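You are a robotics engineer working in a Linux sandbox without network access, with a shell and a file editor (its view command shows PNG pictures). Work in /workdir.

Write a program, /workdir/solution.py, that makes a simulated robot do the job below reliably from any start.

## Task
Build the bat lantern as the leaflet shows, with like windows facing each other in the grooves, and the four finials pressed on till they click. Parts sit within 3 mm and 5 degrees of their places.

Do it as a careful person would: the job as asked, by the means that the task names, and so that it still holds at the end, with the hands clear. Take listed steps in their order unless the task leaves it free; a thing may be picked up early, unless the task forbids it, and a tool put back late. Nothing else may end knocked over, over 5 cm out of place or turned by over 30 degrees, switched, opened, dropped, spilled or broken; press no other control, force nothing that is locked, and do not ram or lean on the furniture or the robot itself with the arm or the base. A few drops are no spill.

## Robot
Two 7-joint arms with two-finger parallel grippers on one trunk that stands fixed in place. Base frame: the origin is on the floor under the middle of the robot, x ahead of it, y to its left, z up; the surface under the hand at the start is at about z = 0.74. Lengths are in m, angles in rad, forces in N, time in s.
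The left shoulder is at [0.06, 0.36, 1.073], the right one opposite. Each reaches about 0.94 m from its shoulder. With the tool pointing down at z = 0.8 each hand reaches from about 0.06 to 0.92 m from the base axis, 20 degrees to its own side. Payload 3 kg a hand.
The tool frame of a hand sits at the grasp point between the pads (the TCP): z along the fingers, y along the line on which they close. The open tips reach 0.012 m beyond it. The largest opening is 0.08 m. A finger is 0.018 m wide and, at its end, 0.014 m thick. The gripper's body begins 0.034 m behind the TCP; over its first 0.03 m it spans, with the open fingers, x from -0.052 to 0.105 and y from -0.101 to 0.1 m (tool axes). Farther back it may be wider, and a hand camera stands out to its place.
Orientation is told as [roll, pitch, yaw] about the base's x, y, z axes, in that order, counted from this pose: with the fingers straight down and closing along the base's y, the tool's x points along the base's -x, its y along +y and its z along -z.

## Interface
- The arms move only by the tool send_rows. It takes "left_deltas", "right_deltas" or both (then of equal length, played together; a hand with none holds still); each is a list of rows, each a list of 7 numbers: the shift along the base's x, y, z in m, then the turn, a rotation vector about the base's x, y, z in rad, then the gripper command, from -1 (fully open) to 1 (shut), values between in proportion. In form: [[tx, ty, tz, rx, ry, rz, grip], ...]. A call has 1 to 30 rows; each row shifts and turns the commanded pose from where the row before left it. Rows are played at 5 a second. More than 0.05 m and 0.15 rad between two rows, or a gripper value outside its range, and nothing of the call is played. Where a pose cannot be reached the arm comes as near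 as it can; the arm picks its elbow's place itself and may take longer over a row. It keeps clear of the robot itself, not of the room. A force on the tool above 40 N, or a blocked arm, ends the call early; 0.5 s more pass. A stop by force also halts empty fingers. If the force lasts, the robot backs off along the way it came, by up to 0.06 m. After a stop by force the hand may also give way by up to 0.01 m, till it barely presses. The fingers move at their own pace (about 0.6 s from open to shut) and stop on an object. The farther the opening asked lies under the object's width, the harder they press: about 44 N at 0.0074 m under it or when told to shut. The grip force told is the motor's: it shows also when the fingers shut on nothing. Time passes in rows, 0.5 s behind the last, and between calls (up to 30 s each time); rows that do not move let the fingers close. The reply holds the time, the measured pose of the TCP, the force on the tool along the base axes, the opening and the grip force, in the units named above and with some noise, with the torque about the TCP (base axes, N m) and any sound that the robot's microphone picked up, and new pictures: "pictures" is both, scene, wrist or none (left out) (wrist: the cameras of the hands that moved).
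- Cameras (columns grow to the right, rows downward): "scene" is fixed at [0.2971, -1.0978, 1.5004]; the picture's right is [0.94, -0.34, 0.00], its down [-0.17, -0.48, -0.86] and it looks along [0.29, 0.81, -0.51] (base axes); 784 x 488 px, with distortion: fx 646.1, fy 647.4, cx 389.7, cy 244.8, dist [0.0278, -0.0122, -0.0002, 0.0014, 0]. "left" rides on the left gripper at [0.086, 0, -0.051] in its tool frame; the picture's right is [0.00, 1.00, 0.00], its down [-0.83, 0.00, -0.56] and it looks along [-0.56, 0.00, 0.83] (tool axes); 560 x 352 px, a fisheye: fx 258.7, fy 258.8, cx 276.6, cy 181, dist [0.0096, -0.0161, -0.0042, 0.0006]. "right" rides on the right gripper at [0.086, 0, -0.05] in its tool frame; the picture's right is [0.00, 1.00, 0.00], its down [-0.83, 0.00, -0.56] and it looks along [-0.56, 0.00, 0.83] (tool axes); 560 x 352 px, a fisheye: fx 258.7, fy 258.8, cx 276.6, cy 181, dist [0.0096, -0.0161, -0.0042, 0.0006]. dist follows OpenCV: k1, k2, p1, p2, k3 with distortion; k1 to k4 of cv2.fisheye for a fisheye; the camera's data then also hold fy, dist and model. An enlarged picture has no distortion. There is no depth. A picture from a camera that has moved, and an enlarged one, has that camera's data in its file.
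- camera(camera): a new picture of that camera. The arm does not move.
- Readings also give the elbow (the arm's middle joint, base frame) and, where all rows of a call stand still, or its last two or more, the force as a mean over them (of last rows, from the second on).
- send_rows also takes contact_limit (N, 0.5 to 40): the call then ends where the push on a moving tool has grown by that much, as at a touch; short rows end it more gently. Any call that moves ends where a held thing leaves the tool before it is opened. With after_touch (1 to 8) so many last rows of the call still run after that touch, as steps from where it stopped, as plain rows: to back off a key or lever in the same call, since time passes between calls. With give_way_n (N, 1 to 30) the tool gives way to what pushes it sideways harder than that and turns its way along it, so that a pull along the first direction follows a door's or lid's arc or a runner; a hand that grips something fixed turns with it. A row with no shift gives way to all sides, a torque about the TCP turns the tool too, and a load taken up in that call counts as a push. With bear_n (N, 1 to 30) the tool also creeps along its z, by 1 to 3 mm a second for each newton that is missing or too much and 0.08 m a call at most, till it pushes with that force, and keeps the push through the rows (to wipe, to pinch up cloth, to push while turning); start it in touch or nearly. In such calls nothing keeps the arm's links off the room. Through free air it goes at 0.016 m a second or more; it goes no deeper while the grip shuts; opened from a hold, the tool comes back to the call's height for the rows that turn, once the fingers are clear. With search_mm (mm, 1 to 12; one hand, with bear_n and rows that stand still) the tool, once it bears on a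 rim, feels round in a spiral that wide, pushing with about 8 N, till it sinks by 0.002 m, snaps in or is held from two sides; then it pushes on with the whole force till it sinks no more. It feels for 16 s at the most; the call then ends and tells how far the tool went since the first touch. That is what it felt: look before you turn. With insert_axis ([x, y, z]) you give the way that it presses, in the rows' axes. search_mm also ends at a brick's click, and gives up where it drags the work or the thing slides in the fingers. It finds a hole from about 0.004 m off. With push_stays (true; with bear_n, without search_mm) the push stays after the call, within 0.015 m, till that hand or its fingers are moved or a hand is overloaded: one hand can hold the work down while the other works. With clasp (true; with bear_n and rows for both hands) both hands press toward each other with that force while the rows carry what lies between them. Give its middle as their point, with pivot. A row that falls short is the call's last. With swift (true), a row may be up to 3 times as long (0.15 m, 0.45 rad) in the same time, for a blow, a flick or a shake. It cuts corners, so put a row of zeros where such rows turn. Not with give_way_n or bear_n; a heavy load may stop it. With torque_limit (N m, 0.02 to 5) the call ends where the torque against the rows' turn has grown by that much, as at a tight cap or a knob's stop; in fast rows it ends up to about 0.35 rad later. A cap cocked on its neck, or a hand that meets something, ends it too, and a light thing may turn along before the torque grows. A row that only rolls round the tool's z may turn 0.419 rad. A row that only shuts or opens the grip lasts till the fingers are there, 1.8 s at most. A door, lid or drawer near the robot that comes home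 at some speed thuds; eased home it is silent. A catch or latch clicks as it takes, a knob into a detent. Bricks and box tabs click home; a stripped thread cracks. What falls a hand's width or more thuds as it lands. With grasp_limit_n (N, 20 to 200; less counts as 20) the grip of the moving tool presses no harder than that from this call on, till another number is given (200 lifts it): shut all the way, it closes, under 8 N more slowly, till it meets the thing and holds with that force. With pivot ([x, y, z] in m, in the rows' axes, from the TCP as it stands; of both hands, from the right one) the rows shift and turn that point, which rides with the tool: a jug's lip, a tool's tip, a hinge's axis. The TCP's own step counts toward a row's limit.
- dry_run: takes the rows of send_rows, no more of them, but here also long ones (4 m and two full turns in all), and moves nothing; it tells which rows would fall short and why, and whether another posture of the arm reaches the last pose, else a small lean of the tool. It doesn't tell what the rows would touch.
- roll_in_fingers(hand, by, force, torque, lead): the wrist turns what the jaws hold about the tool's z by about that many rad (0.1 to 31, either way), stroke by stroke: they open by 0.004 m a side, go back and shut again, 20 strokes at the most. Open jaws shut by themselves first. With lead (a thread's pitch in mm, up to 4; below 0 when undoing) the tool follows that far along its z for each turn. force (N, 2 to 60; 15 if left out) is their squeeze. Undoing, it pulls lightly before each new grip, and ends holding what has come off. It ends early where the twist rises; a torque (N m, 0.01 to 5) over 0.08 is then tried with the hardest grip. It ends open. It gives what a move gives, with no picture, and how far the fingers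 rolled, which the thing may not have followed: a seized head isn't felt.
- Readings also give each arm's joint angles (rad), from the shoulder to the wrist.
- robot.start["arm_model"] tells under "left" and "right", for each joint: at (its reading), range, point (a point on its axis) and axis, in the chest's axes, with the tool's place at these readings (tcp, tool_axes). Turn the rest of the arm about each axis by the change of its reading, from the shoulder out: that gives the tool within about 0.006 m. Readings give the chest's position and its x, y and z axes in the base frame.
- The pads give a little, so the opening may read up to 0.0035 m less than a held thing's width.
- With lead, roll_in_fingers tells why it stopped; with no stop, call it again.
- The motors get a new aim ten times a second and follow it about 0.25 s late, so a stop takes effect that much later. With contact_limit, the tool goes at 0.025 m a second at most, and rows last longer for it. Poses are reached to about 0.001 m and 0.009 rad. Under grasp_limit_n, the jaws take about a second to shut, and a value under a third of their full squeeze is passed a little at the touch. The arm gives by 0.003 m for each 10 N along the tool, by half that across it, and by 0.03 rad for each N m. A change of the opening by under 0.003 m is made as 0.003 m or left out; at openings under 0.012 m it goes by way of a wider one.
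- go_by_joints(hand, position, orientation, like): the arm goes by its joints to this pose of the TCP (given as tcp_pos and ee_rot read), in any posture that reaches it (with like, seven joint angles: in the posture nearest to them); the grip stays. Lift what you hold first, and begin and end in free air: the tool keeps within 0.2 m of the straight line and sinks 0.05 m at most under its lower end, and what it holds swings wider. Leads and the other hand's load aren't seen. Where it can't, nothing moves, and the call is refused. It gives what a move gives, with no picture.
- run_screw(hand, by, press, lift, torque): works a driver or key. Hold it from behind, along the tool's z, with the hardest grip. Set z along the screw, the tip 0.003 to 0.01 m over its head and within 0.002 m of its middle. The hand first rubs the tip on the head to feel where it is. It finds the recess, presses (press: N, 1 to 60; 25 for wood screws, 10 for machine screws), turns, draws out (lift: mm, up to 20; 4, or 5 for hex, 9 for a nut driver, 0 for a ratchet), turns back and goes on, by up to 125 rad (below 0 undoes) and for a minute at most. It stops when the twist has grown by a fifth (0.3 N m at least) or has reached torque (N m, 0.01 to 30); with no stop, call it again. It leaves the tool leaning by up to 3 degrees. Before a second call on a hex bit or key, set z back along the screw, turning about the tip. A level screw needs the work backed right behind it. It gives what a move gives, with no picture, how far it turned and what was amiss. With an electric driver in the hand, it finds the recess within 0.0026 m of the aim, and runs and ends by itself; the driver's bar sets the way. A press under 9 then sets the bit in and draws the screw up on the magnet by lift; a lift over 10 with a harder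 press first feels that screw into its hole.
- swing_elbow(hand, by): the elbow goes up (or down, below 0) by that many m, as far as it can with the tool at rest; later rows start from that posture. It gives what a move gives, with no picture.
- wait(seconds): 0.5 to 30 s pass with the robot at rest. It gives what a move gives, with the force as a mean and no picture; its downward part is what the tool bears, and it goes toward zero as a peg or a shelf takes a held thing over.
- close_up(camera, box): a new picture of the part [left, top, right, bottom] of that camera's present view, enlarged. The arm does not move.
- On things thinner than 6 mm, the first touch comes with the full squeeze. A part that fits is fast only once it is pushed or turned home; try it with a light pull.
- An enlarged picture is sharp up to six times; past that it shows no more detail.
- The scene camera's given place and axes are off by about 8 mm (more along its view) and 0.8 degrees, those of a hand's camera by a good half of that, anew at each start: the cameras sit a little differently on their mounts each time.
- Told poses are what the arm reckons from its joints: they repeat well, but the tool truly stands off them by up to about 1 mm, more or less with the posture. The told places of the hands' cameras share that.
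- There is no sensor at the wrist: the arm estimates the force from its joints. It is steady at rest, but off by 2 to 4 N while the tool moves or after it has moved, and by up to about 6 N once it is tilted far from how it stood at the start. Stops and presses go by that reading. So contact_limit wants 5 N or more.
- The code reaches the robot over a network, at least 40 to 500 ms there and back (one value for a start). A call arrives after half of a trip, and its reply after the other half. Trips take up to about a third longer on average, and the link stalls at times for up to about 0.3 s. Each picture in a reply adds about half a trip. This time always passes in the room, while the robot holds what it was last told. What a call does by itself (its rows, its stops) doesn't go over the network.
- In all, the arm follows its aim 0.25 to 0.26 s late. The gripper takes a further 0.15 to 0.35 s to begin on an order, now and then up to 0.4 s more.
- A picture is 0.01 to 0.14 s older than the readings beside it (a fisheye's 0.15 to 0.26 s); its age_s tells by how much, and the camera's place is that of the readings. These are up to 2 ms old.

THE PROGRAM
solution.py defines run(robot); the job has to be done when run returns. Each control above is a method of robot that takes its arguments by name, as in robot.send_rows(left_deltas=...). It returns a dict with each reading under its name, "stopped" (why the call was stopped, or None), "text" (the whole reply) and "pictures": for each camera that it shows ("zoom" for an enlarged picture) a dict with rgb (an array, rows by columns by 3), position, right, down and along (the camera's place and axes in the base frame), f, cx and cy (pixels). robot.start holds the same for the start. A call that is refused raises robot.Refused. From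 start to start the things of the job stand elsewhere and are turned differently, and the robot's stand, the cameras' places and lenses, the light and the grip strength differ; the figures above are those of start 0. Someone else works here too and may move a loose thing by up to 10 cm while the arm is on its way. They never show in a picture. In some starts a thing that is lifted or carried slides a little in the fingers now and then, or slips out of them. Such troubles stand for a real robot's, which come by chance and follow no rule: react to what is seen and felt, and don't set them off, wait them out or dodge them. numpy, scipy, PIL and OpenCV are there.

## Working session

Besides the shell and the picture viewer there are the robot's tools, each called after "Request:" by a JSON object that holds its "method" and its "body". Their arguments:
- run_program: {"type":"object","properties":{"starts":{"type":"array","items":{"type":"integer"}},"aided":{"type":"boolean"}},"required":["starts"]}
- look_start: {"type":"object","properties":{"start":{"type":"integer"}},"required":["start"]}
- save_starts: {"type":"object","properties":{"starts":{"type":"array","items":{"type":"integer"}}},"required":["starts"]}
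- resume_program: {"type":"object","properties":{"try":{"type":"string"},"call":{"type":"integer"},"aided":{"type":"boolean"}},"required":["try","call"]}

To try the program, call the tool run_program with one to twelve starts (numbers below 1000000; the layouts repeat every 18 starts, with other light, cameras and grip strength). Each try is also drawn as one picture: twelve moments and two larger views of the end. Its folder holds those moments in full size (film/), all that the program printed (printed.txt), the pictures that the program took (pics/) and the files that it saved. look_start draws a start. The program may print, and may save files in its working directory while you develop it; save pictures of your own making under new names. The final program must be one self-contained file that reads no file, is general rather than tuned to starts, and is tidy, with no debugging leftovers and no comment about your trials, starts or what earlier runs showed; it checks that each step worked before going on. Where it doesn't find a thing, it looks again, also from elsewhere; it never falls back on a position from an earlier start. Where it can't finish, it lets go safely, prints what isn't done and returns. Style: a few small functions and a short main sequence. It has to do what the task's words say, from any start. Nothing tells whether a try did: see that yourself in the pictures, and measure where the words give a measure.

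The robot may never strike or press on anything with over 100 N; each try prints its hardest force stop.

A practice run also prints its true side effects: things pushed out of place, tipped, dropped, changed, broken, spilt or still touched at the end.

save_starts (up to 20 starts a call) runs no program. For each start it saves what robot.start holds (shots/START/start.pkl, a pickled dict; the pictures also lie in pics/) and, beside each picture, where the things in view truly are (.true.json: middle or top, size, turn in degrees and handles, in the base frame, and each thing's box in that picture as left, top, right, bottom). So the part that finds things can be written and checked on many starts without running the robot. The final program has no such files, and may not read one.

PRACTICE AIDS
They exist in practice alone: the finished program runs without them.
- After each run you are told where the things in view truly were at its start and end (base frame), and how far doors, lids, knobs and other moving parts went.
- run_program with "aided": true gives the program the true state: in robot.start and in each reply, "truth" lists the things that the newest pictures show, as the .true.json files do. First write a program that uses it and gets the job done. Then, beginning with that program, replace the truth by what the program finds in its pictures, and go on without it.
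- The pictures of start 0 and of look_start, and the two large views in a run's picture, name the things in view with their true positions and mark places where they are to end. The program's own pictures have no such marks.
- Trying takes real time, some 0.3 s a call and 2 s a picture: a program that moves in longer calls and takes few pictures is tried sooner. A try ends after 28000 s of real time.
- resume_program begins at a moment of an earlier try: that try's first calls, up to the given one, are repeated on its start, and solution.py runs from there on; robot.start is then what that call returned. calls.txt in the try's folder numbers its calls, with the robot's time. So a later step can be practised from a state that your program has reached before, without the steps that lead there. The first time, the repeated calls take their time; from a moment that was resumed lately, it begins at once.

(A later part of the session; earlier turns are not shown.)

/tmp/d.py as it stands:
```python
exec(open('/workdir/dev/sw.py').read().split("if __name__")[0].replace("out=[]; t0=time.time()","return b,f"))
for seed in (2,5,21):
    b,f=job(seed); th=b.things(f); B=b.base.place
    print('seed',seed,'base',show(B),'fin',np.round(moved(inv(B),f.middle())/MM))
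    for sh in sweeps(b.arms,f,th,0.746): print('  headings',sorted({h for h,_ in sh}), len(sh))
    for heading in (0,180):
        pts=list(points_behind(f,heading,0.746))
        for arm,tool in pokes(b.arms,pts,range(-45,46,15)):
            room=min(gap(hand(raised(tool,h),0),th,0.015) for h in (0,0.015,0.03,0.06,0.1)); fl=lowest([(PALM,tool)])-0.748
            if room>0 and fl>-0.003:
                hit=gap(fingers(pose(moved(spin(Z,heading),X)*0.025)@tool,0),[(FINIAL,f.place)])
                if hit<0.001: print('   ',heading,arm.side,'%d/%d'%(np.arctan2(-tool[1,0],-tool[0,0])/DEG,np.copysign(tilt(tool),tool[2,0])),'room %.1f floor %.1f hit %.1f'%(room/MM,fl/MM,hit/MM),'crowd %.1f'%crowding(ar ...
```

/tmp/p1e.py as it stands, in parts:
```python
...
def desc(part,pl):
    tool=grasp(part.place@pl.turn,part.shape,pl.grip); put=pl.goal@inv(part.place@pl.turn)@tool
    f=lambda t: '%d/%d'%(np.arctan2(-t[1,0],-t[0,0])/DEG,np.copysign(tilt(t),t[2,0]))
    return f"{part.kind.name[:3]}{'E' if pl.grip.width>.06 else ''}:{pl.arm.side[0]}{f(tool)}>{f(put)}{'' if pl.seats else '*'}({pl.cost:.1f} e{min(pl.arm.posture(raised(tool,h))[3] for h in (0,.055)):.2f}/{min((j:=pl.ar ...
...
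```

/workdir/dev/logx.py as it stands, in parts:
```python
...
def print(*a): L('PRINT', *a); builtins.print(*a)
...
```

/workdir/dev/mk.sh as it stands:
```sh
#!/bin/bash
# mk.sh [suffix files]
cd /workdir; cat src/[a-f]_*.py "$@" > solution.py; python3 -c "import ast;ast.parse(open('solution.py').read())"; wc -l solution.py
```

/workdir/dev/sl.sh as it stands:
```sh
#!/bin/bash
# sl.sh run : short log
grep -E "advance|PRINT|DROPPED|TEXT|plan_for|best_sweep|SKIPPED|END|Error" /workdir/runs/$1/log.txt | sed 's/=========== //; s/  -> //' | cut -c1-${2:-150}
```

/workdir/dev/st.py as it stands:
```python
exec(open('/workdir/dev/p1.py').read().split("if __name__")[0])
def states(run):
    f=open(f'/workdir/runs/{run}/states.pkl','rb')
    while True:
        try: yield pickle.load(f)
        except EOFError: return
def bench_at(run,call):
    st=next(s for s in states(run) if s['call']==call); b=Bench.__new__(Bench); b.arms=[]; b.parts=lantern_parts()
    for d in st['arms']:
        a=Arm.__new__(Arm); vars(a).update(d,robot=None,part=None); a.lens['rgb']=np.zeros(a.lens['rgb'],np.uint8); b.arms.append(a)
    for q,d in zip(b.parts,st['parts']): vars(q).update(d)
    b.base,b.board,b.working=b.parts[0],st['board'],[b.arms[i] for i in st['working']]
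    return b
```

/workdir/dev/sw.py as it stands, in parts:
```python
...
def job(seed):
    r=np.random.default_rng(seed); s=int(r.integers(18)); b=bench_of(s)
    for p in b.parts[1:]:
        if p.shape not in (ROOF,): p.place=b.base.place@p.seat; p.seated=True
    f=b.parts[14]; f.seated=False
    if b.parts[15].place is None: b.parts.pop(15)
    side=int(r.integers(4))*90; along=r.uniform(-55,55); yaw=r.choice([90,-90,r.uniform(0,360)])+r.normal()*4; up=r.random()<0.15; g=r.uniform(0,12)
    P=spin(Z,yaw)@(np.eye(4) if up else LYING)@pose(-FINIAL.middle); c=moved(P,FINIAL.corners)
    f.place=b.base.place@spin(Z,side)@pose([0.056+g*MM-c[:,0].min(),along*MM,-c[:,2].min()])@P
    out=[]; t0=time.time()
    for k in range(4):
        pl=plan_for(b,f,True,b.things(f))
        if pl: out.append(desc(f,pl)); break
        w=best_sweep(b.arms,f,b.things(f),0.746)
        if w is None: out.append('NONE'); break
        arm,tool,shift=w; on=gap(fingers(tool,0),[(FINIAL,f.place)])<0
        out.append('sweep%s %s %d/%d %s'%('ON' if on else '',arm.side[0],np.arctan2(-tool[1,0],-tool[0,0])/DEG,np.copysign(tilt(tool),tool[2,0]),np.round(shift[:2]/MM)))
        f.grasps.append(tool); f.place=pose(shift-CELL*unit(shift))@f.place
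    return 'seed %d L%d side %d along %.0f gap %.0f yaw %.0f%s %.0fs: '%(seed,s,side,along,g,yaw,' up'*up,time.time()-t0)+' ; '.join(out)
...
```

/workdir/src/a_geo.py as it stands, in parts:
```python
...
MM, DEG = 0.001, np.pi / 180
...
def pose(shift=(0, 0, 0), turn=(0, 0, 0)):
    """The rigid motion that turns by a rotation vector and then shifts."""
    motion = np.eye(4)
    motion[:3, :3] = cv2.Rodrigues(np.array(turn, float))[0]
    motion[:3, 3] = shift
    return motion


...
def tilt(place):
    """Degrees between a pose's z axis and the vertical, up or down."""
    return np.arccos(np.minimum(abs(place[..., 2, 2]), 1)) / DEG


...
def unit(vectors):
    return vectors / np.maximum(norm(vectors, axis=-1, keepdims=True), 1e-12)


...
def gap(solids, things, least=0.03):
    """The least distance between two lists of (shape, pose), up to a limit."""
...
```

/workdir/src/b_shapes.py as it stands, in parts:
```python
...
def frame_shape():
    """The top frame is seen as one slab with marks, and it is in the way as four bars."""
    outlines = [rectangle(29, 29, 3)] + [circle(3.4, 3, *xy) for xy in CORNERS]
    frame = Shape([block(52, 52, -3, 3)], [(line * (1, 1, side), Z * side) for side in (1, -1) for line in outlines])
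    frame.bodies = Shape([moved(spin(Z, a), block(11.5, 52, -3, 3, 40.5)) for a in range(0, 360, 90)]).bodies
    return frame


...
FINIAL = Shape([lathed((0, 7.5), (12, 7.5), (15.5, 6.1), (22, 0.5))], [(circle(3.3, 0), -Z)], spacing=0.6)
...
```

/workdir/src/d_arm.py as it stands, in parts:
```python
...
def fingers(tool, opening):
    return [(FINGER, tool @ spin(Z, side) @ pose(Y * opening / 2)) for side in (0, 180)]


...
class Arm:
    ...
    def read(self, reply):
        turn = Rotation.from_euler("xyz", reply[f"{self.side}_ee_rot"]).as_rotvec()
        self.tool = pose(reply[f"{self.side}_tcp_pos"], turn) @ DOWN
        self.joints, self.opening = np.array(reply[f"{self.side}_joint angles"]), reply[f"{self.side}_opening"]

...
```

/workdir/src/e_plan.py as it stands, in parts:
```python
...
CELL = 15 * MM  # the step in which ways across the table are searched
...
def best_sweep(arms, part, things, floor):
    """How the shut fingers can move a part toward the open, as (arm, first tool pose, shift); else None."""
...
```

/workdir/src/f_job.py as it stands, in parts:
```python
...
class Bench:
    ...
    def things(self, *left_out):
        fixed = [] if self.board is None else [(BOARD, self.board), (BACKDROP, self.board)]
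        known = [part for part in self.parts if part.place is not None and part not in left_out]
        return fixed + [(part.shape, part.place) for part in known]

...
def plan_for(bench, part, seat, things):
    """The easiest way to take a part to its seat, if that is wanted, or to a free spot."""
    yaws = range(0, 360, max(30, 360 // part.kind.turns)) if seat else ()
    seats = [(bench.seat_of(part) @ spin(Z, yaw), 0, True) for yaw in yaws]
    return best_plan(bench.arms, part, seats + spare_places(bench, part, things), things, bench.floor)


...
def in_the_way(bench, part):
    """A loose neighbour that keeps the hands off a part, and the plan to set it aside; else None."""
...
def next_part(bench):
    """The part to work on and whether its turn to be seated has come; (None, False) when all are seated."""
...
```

```bash
cd /workdir; sed -i '1s/.split("if __name__")\[0\]/.rsplit("if __name__",1)[0]/' /tmp/d.py; OMP_NUM_THREADS=1 python3 /tmp/d.py
```

```text
seed 2 base ([712.0, -13.0, 746.0], [0.0, 0.0, 1.0]) fin [22. 67.  7.]
  headings [150, 165] 2
  headings [0, 15, 30, 45, 60, 75, 90, 105, 120, 135, 150, 165, 180, 195, 345] 109
    0 left -59/-30 room 0.8 floor 6.9 hit -6.4 crowd inf [-4. 83. 12.]
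    0 left -90/-30 room 0.1 floor 6.9 hit -6.3 crowd inf [-4. 80. 12.]
    0 right -59/-30 room 0.8 floor 6.9 hit -6.4 crowd inf [-4. 83. 12.]
    0 right -90/-30 room 0.1 floor 6.9 hit -6.3 crowd inf [-4. 80. 12.]
    180 left 90/44 room 0.2 floor 3.8 hit -4.4 crowd inf [46. 83. 12.]
    180 left 29/44 room 0.9 floor 3.8 hit -6.0 crowd inf [51. 86. 12.]
    180 right 90/44 room 0.2 floor 3.8 hit -4.4 crowd inf [46. 83. 12.]
    180 right 29/44 room 0.9 floor 3.8 hit -6.0 crowd inf [51. 86. 12.]
seed 5 base ([671.0, -12.0, 746.0], [0.0, 0.0, 0.0]) fin [ 34. -69.   7.]
  headings [195, 210] 2
  headings [0, 15, 165, 180, 195, 210, 225, 240, 255, 270, 285, 300, 315, 330, 345] 82
    0 right 90/-30 room 1.3 floor 6.9 hit -6.1 crowd 4.0 [  1. -82.  12.]
    0 left 90/-30 room 1.3 floor 6.9 hit -6.1 crowd inf [  1. -82.  12.]
    0 right -90/44 room 3.5 floor 3.8 hit -4.6 crowd 1.8 [ 11. -85.  12.]
    0 left -90/44 room 3.5 floor 3.8 hit -4.6 crowd inf [ 11. -85.  12.]
    180 right 0/29 room 3.6 floor 21.6 hit -4.5 crowd inf [ 65. -78.  12.]
    180 right 150/-30 room 5.2 floor 6.9 hit -5.4 crowd 6.9 [ 62. -86.  12.]
    180 left 0/29 room 3.6 floor 21.6 hit -4.5 crowd inf [ 65. -78.  12.]
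    180 right -90/44 room 4.5 floor 3.8 hit -4.4 crowd 1.6 [ 71. -85.  12.]
    180 left 150/-30 room 5.2 floor 6.9 hit -5.4 crowd inf [ 62. -86.  12.]
    180 left -90/44 room 4.5 floor 3.8 hit -4.4 crowd inf [ 71. -85.  12.]
seed 21 base ([696.0, 19.0, 746.0], [0.0, 0.0, 0.0]) fin [ 12. -69.   7.]
  headings [195, 210] 2
  headings [0, 15, 165, 180, 195, 210, 225, 240, 255, 270, 285, 300, 315, 330, 345] 76
    0 right 90/-30 room 0.3 floor 6.9 hit -6.5 crowd inf [-22. -80.  12.]
    0 left 90/-30 room 0.3 floor 6.9 hit -6.5 crowd inf [-22. -80.  12.]
    0 right -90/44 room 3.4 floor 3.8 hit -4.8 crowd 1.9 [-12. -84.  12.]
    0 left -90/44 room 3.4 floor 3.8 hit -4.8 crowd inf [-12. -84.  12.]
    180 right 0/44 room 1.1 floor 3.8 hit -6.0 crowd inf [ 46. -76.  12.]
    180 left 0/44 room 1.1 floor 3.8 hit -6.0 crowd inf [ 46. -76.  12.]
```

```bash
cd /workdir; grep "advance ==" runs/028_start92/log.txt | sed -n 1,14p; cat > /tmp/d.py <<'EOF'
exec(open('/workdir/dev/st.py').read())
calls=[s['call'] for s in states('028_start92')]
c=calls[calls.index(145)+1]; b=bench_at('028_start92',c); t0=time.time()
p,due=next_part(b); print(c,p.kind.name,b.parts.index(p),due,time.time()-t0)
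for k in range(3):
    pl=plan_for(b,p,False,b.things(p))
    if pl: print(desc(p,pl)); break
    print('in the way',in_the_way(b,p))
    w=best_sweep(b.arms,p,b.things(p),0.746); print(time.time()-t0)
    if w is None: print('none'); break
    arm,tool,shift=w; on=gap(fingers(tool,0),[(FINIAL,p.place)])<0
    print('sweep%s %s %d/%d %s'%('ON' if on else '',arm.side[0],np.arctan2(-tool[1,0],-tool[0,0])/DEG,np.copysign(tilt(tool),tool[2,0]),np.round(shift[:2]/MM)))
    p.place=pose(shift-CELL*unit(shift))@p.place
EOF
OMP_NUM_THREADS=1 python3 /tmp/d.py
```

```text
   0.0 advance =========== base #0 try 1 call 0
  99.0 advance =========== candle #1 try 1 call 54
 147.4 advance =========== post #2 try 1 call 72
 184.9 advance =========== post #3 try 1 call 90
 219.0 advance =========== post #3 try 2 call 102
 235.5 advance =========== post #3 try 3 call 115
 274.5 advance =========== finial #14 try 1 call 135
 303.0 advance =========== finial #14 try 2 call 145
 322.6 advance =========== post #4 try 1 call 160
 363.8 advance =========== post #5 try 1 call 178
 406.1 advance =========== finial #13 try 1 call 198
 446.1 advance =========== bat window #6 try 1 call 215
 503.8 advance =========== bat window #7 try 1 call 240
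 553.4 advance =========== star window #8 try 1 call 261
160 finial 14 False 4.5014472007751465
in the way None
17.620441675186157
sweepON l 90/44 [-39.  22.]
fin:l86/18>-90/14*(26.1)
```

```bash
cd /workdir; awk 'length>120' src/*.py; python3 dev/resume.py 028_start92:160 028_start96:432 028_start101:480
```

```text
1626 solution.py
```

Request:
{"method": "resume_program", "body": {"try": "028_start92", "call": 160}}

```text
start 92: the program ran to its end; ended at 1974 s after 648 calls; force stops 0; side effects: none; picture: runs/032_start92/film.png
truly, at the start (base frame, m): lantern base middle [0.657, -0.065, 0.754], turned -97.0 degrees; pillar candle middle [0.563, 0.003, 0.775], turned 70.0 degrees; grooved post middle [0.678, 0.169, 0.804], turned -97.0 degrees; bat window middle [0.676, -0.219, 0.791], turned -97.0 degrees; grooved post middle [0.669, 0.1, 0.804], turned -97.0 degrees; bat window middle [0.746, -0.228, 0.791], turned -97.0 degrees; grooved post middle [0.752, 0.16, 0.804], turned -97.0 degrees; star window middle [0.662, -0.328, 0.791], turned -97.0 degrees; grooved post middle [0.743, 0.09, 0.804], turned -97.0 degrees; star window middle [0.732, -0.337, 0.791], turned -97.0 degrees; top frame middle [0.578, -0.206, 0.758], turned -97.0 degrees; lantern roof middle [0.71, -0.44, 0.771], turned 115.0 degrees; finial middle [0.704, 0.056, 0.753], turned 22.0 degrees; finial middle [0.663, 0.018, 0.753], turned -44.0 degrees; finial middle [0.776, 0.022, 0.753], turned 34.0 degrees; finial middle [0.754, -0.156, 0.753], turned 41.0 degrees
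truly, at the end (base frame, m): lantern base middle [0.658, -0.067, 0.754], turned -96.0 degrees; grooved post middle [0.614, -0.103, 0.811], turned -96.0 degrees; bat window middle [0.698, -0.071, 0.807], turned -96.0 degrees; grooved post middle [0.694, -0.111, 0.811], turned -96.0 degrees; bat window middle [0.618, -0.063, 0.807], turned -96.0 degrees; grooved post middle [0.622, -0.023, 0.811], turned -96.0 degrees; star window middle [0.662, -0.027, 0.807], turned 175.0 degrees; grooved post middle [0.702, -0.031, 0.811], turned 173.0 degrees; star window middle [0.654, -0.107, 0.807], turned 174.0 degrees; top frame middle [0.658, -0.067, 0.857], turned -96.0 degrees; lantern roof middle [0.658, -0.067, 0.879], turned -6.0 degrees; finial middle [0.694, -0.111, 0.871], turned -22.0 degrees; finial middle [0.622, -0.023, 0.871], turned 160.0 degrees; finial middle [0.614, -0.103, 0.871], turned 109.0 degrees; finial middle [0.702, -0.031, 0.871], turned -54.0 degrees
the top frame slipped out of the fingers
The lantern is built.
```

Request:
{"method": "resume_program", "body": {"try": "028_start96", "call": 432}}

```text
start 96: the program ran to its end; ended at 1083 s after 105 calls; force stops 0; side effects: none; picture: runs/033_start96/film.png
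truly, at the start (base frame, m): lantern base middle [0.626, 0.048, 0.754], turned -93.0 degrees; pillar candle middle [0.683, 0.339, 0.775], turned -109.0 degrees; grooved post middle [0.626, 0.283, 0.804], turned -93.0 degrees; bat window middle [0.658, -0.104, 0.791], turned -93.0 degrees; grooved post middle [0.623, 0.213, 0.804], turned -93.0 degrees; bat window middle [0.728, -0.107, 0.791], turned -93.0 degrees; grooved post middle [0.701, 0.28, 0.804], turned -93.0 degrees; star window middle [0.653, -0.214, 0.791], turned -93.0 degrees; grooved post middle [0.698, 0.21, 0.804], turned -93.0 degrees; star window middle [0.723, -0.217, 0.791], turned -93.0 degrees; top frame middle [0.559, -0.099, 0.758], turned -93.0 degrees; lantern roof middle [0.513, -0.221, 0.771], turned -110.0 degrees; finial middle [0.547, 0.038, 0.753], turned 48.0 degrees; finial middle [0.748, 0.276, 0.753], turned -108.0 degrees; finial middle [0.512, 0.041, 0.753], turned -44.0 degrees; finial middle [0.594, 0.358, 0.753], turned 4.0 degrees
truly, at the end (base frame, m): lantern base middle [0.627, 0.048, 0.754], turned -93.0 degrees; grooved post middle [0.585, 0.01, 0.811], turned -93.0 degrees; grooved post middle [0.665, 0.006, 0.811], turned -93.0 degrees; bat window middle [0.587, 0.05, 0.807], turned -93.0 degrees; grooved post middle [0.589, 0.09, 0.811], turned -93.0 degrees; star window middle [0.629, 0.088, 0.807], turned 177.0 degrees; grooved post middle [0.669, 0.086, 0.811], turned 177.0 degrees; star window middle [0.625, 0.008, 0.807], turned 177.0 degrees; top frame middle [0.627, 0.048, 0.857], turned -93.0 degrees; lantern roof middle [0.627, 0.048, 0.88], turned 177.0 degrees; finial middle [0.665, 0.006, 0.871], turned 68.0 degrees; finial middle [0.589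, 0.09, 0.871], turned -54.0 degrees; finial middle [0.669, 0.086, 0.871], turned -56.0 degrees; finial middle [0.585, 0.01, 0.871], turned -81.0 degrees
the finial is not where it was seen
The lantern is built.
```

Request:
{"method": "resume_program", "body": {"try": "028_start101", "call": 480}}

```text
start 101: the program ran to its end; ended at 1129 s after 83 calls; force stops 0; side effects: none; picture: runs/034_start101/film.png
truly, at the start (base frame, m): lantern base middle [0.731, -0.053, 0.754], turned -93.0 degrees; pillar candle middle [0.611, 0.089, 0.775], turned -84.0 degrees; grooved post middle [0.734, 0.183, 0.804], turned -93.0 degrees; bat window middle [0.762, -0.205, 0.791], turned -93.0 degrees; grooved post middle [0.73, 0.113, 0.804], turned -93.0 degrees; bat window middle [0.832, -0.208, 0.791], turned -93.0 degrees; grooved post middle [0.809, 0.178, 0.804], turned -93.0 degrees; star window middle [0.756, -0.314, 0.791], turned -93.0 degrees; grooved post middle [0.805, 0.109, 0.804], turned -93.0 degrees; star window middle [0.826, -0.318, 0.791], turned -93.0 degrees; top frame middle [0.663, -0.199, 0.758], turned -93.0 degrees; lantern roof middle [0.724, -0.43, 0.77], turned 42.0 degrees; finial middle [0.772, 0.026, 0.753], turned -34.0 degrees; finial middle [0.831, 0.285, 0.753], turned 1.0 degrees; finial middle [0.833, -0.01, 0.753], turned -69.0 degrees; finial middle [0.681, 0.233, 0.753], turned -63.0 degrees
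truly, at the end (base frame, m): lantern base middle [0.734, -0.051, 0.754], turned -94.0 degrees; grooved post middle [0.691, -0.088, 0.811], turned -94.0 degrees; grooved post middle [0.771, -0.094, 0.811], turned -95.0 degrees; bat window middle [0.694, -0.048, 0.807], turned -95.0 degrees; grooved post middle [0.698, -0.008, 0.811], turned -94.0 degrees; star window middle [0.737, -0.011, 0.807], turned 176.0 degrees; grooved post middle [0.777, -0.014, 0.811], turned -94.0 degrees; star window middle [0.731, -0.091, 0.807], turned 176.0 degrees; top frame middle [0.734, -0.05, 0.857], turned -95.0 degrees; lantern roof middle [0.735, -0.05, 0.88], turned -5.0 degrees; finial middle [0.777, -0.014, 0.871], turned -36.0 degrees; finial middle [0.691, -0.088, 0.871], turned 143.0 degrees; finial middle [0.771, -0.094, 0.871], turned -165.0 degrees; finial middle [0.698, -0.008, 0.871], turned -173.0 degrees
the finial is not where it was seen
The lantern is built.
```

```bash
cd /workdir; dev/sl.sh 032_start92 130 | grep -v "NONE" | grep -E "advance (=|[a-z])|PRINT|sweep|plan_for finial" | cut -c1-125 | head -70; dev/mk.sh dev/logx.py; cp -r src dev/old/src_035
```

```text
   0.0 advance finial #14 try 3 call 160
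   0.0 best_sweep left [672.1, 2.2, 770.8] rpy[-180.0, -45.0, -90.0] pull [-39.0, 22.5, 0.0]
 379.0 advance finial #14 try 4 call 175
 400.2 advance finial #14 try 5 call 190
 400.2 best_sweep left [713.7, 10.0, 757.6] rpy[180.0, 30.0, 90.0] pull [-115.9, 31.1, 0.0]
 480.4 advance finial #14 try 6 call 207
 503.2 advance finial #14 try 7 call 222
 503.2 best_sweep left [653.5, 30.2, 755.2] rpy[180.0, 0.0, 150.0] pull [-45.0, 0.0, 0.0]
 555.0 advance finial #14 try 8 call 237
 578.4 advance post #4 try 1 call 252
 621.4 advance post #5 try 1 call 270
 662.4 advance bat window #6 try 1 call 290
 717.7 advance bat window #7 try 1 call 312
 769.1 advance star window #8 try 1 call 334
 827.3 advance star window #9 try 1 call 358
 888.6 advance top frame #10 try 1 call 382
 915.7 PRINT the top frame slipped out of the fingers
 919.3 advance top frame #10 try 2 call 394
 942.2 advance top frame #10 try 3 call 409
 990.0 advance finial #11 try 1 call 429
 990.0 plan_for finial w15 left -65/-29>-30/45 aside cost 13.6 goal [491.0, 116.0, 741.0]
1034.9 advance finial #11 try 2 call 448
1034.9 plan_for finial w15 right 31/0>23/0 seat cost 4.2 goal [692.0, -110.0, 859.0]
1093.6 advance off 1.8
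1093.6 advance finial #11 try 3 call 470
1112.3 advance finial #12 try 1 call 476
1112.3 plan_for finial w15 right 137/-4>0/0 aside cost 22.5 goal [462.0, -1.0, 747.0]
1154.0 advance finial #12 try 2 call 495
1154.0 plan_for finial w15 left 179/-30>-30/45 aside cost 13.2 goal [491.0, 116.0, 741.0]
1202.1 advance finial #12 try 3 call 515
1202.1 plan_for finial w15 left -25/0>-35/0 seat cost 4.4 goal [701.0, -31.0, 859.0]
1251.6 advance finial #13 try 1 call 534
1251.6 plan_for finial w23 left -125/15>104/-14 aside cost 28.2 goal [447.0, -120.0, 747.0]
1299.0 advance finial #13 try 2 call 553
1299.0 plan_for finial w15 right -169/-30>90/44 aside cost 13.2 goal [458.0, -117.0, 741.0]
1353.5 advance finial #13 try 3 call 574
1353.5 plan_for finial w15 left -30/0>-36/0 seat cost 4.3 goal [613.0, -102.0, 859.0]
1406.5 advance off 1.3
1406.5 advance finial #13 try 4 call 594
1433.3 advance finial #14 try 9 call 603
1433.3 best_sweep left [597.3, 14.6, 757.6] rpy[180.0, 30.0, 90.0] pull [101.4, 27.2, 0.0]
1512.2 advance finial #14 try 10 call 620
1537.1 advance finial #14 try 11 call 635
1537.1 best_sweep left [688.5, 10.0, 765.7] rpy[180.0, 30.0, 90.0] pull [-39.0, 22.5, 0.0]
1596.2 advance finial #14 try 12 call 651
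1620.8 advance finial #14 try 13 call 666
1620.8 best_sweep left [676.3, 13.4, 770.8] rpy[-180.0, -45.0, -90.0] pull [-39.0, 22.5, 0.0]
1675.7 advance finial #14 try 14 call 682
1698.2 advance finial #14 try 15 call 697
1698.2 best_sweep left [724.5, 13.1, 757.6] rpy[180.0, 30.0, 90.0] pull [-43.5, 11.6, 0.0]
1752.6 advance finial #14 try 16 call 713
1775.8 advance finial #14 try 17 call 728
1775.8 plan_for finial w23 left -79/-29>-105/-30 aside cost 33.6 goal [489.0, 129.0, 747.0]
1826.5 advance finial #14 try 18 call 748
1826.5 plan_for finial w15 left -103/45>-90/-29 aside cost 13.2 goal [489.0, 121.0, 741.0]
1862.6 advance finial #14 try 19 call 766
1862.6 plan_for finial w15 left -26/0>-36/0 seat cost 4.0 goal [622.0, -22.0, 860.0]
1912.4 advance roof #15 try 1 call 787
1973.7 PRINT The lantern is built.
1611 solution.py
```

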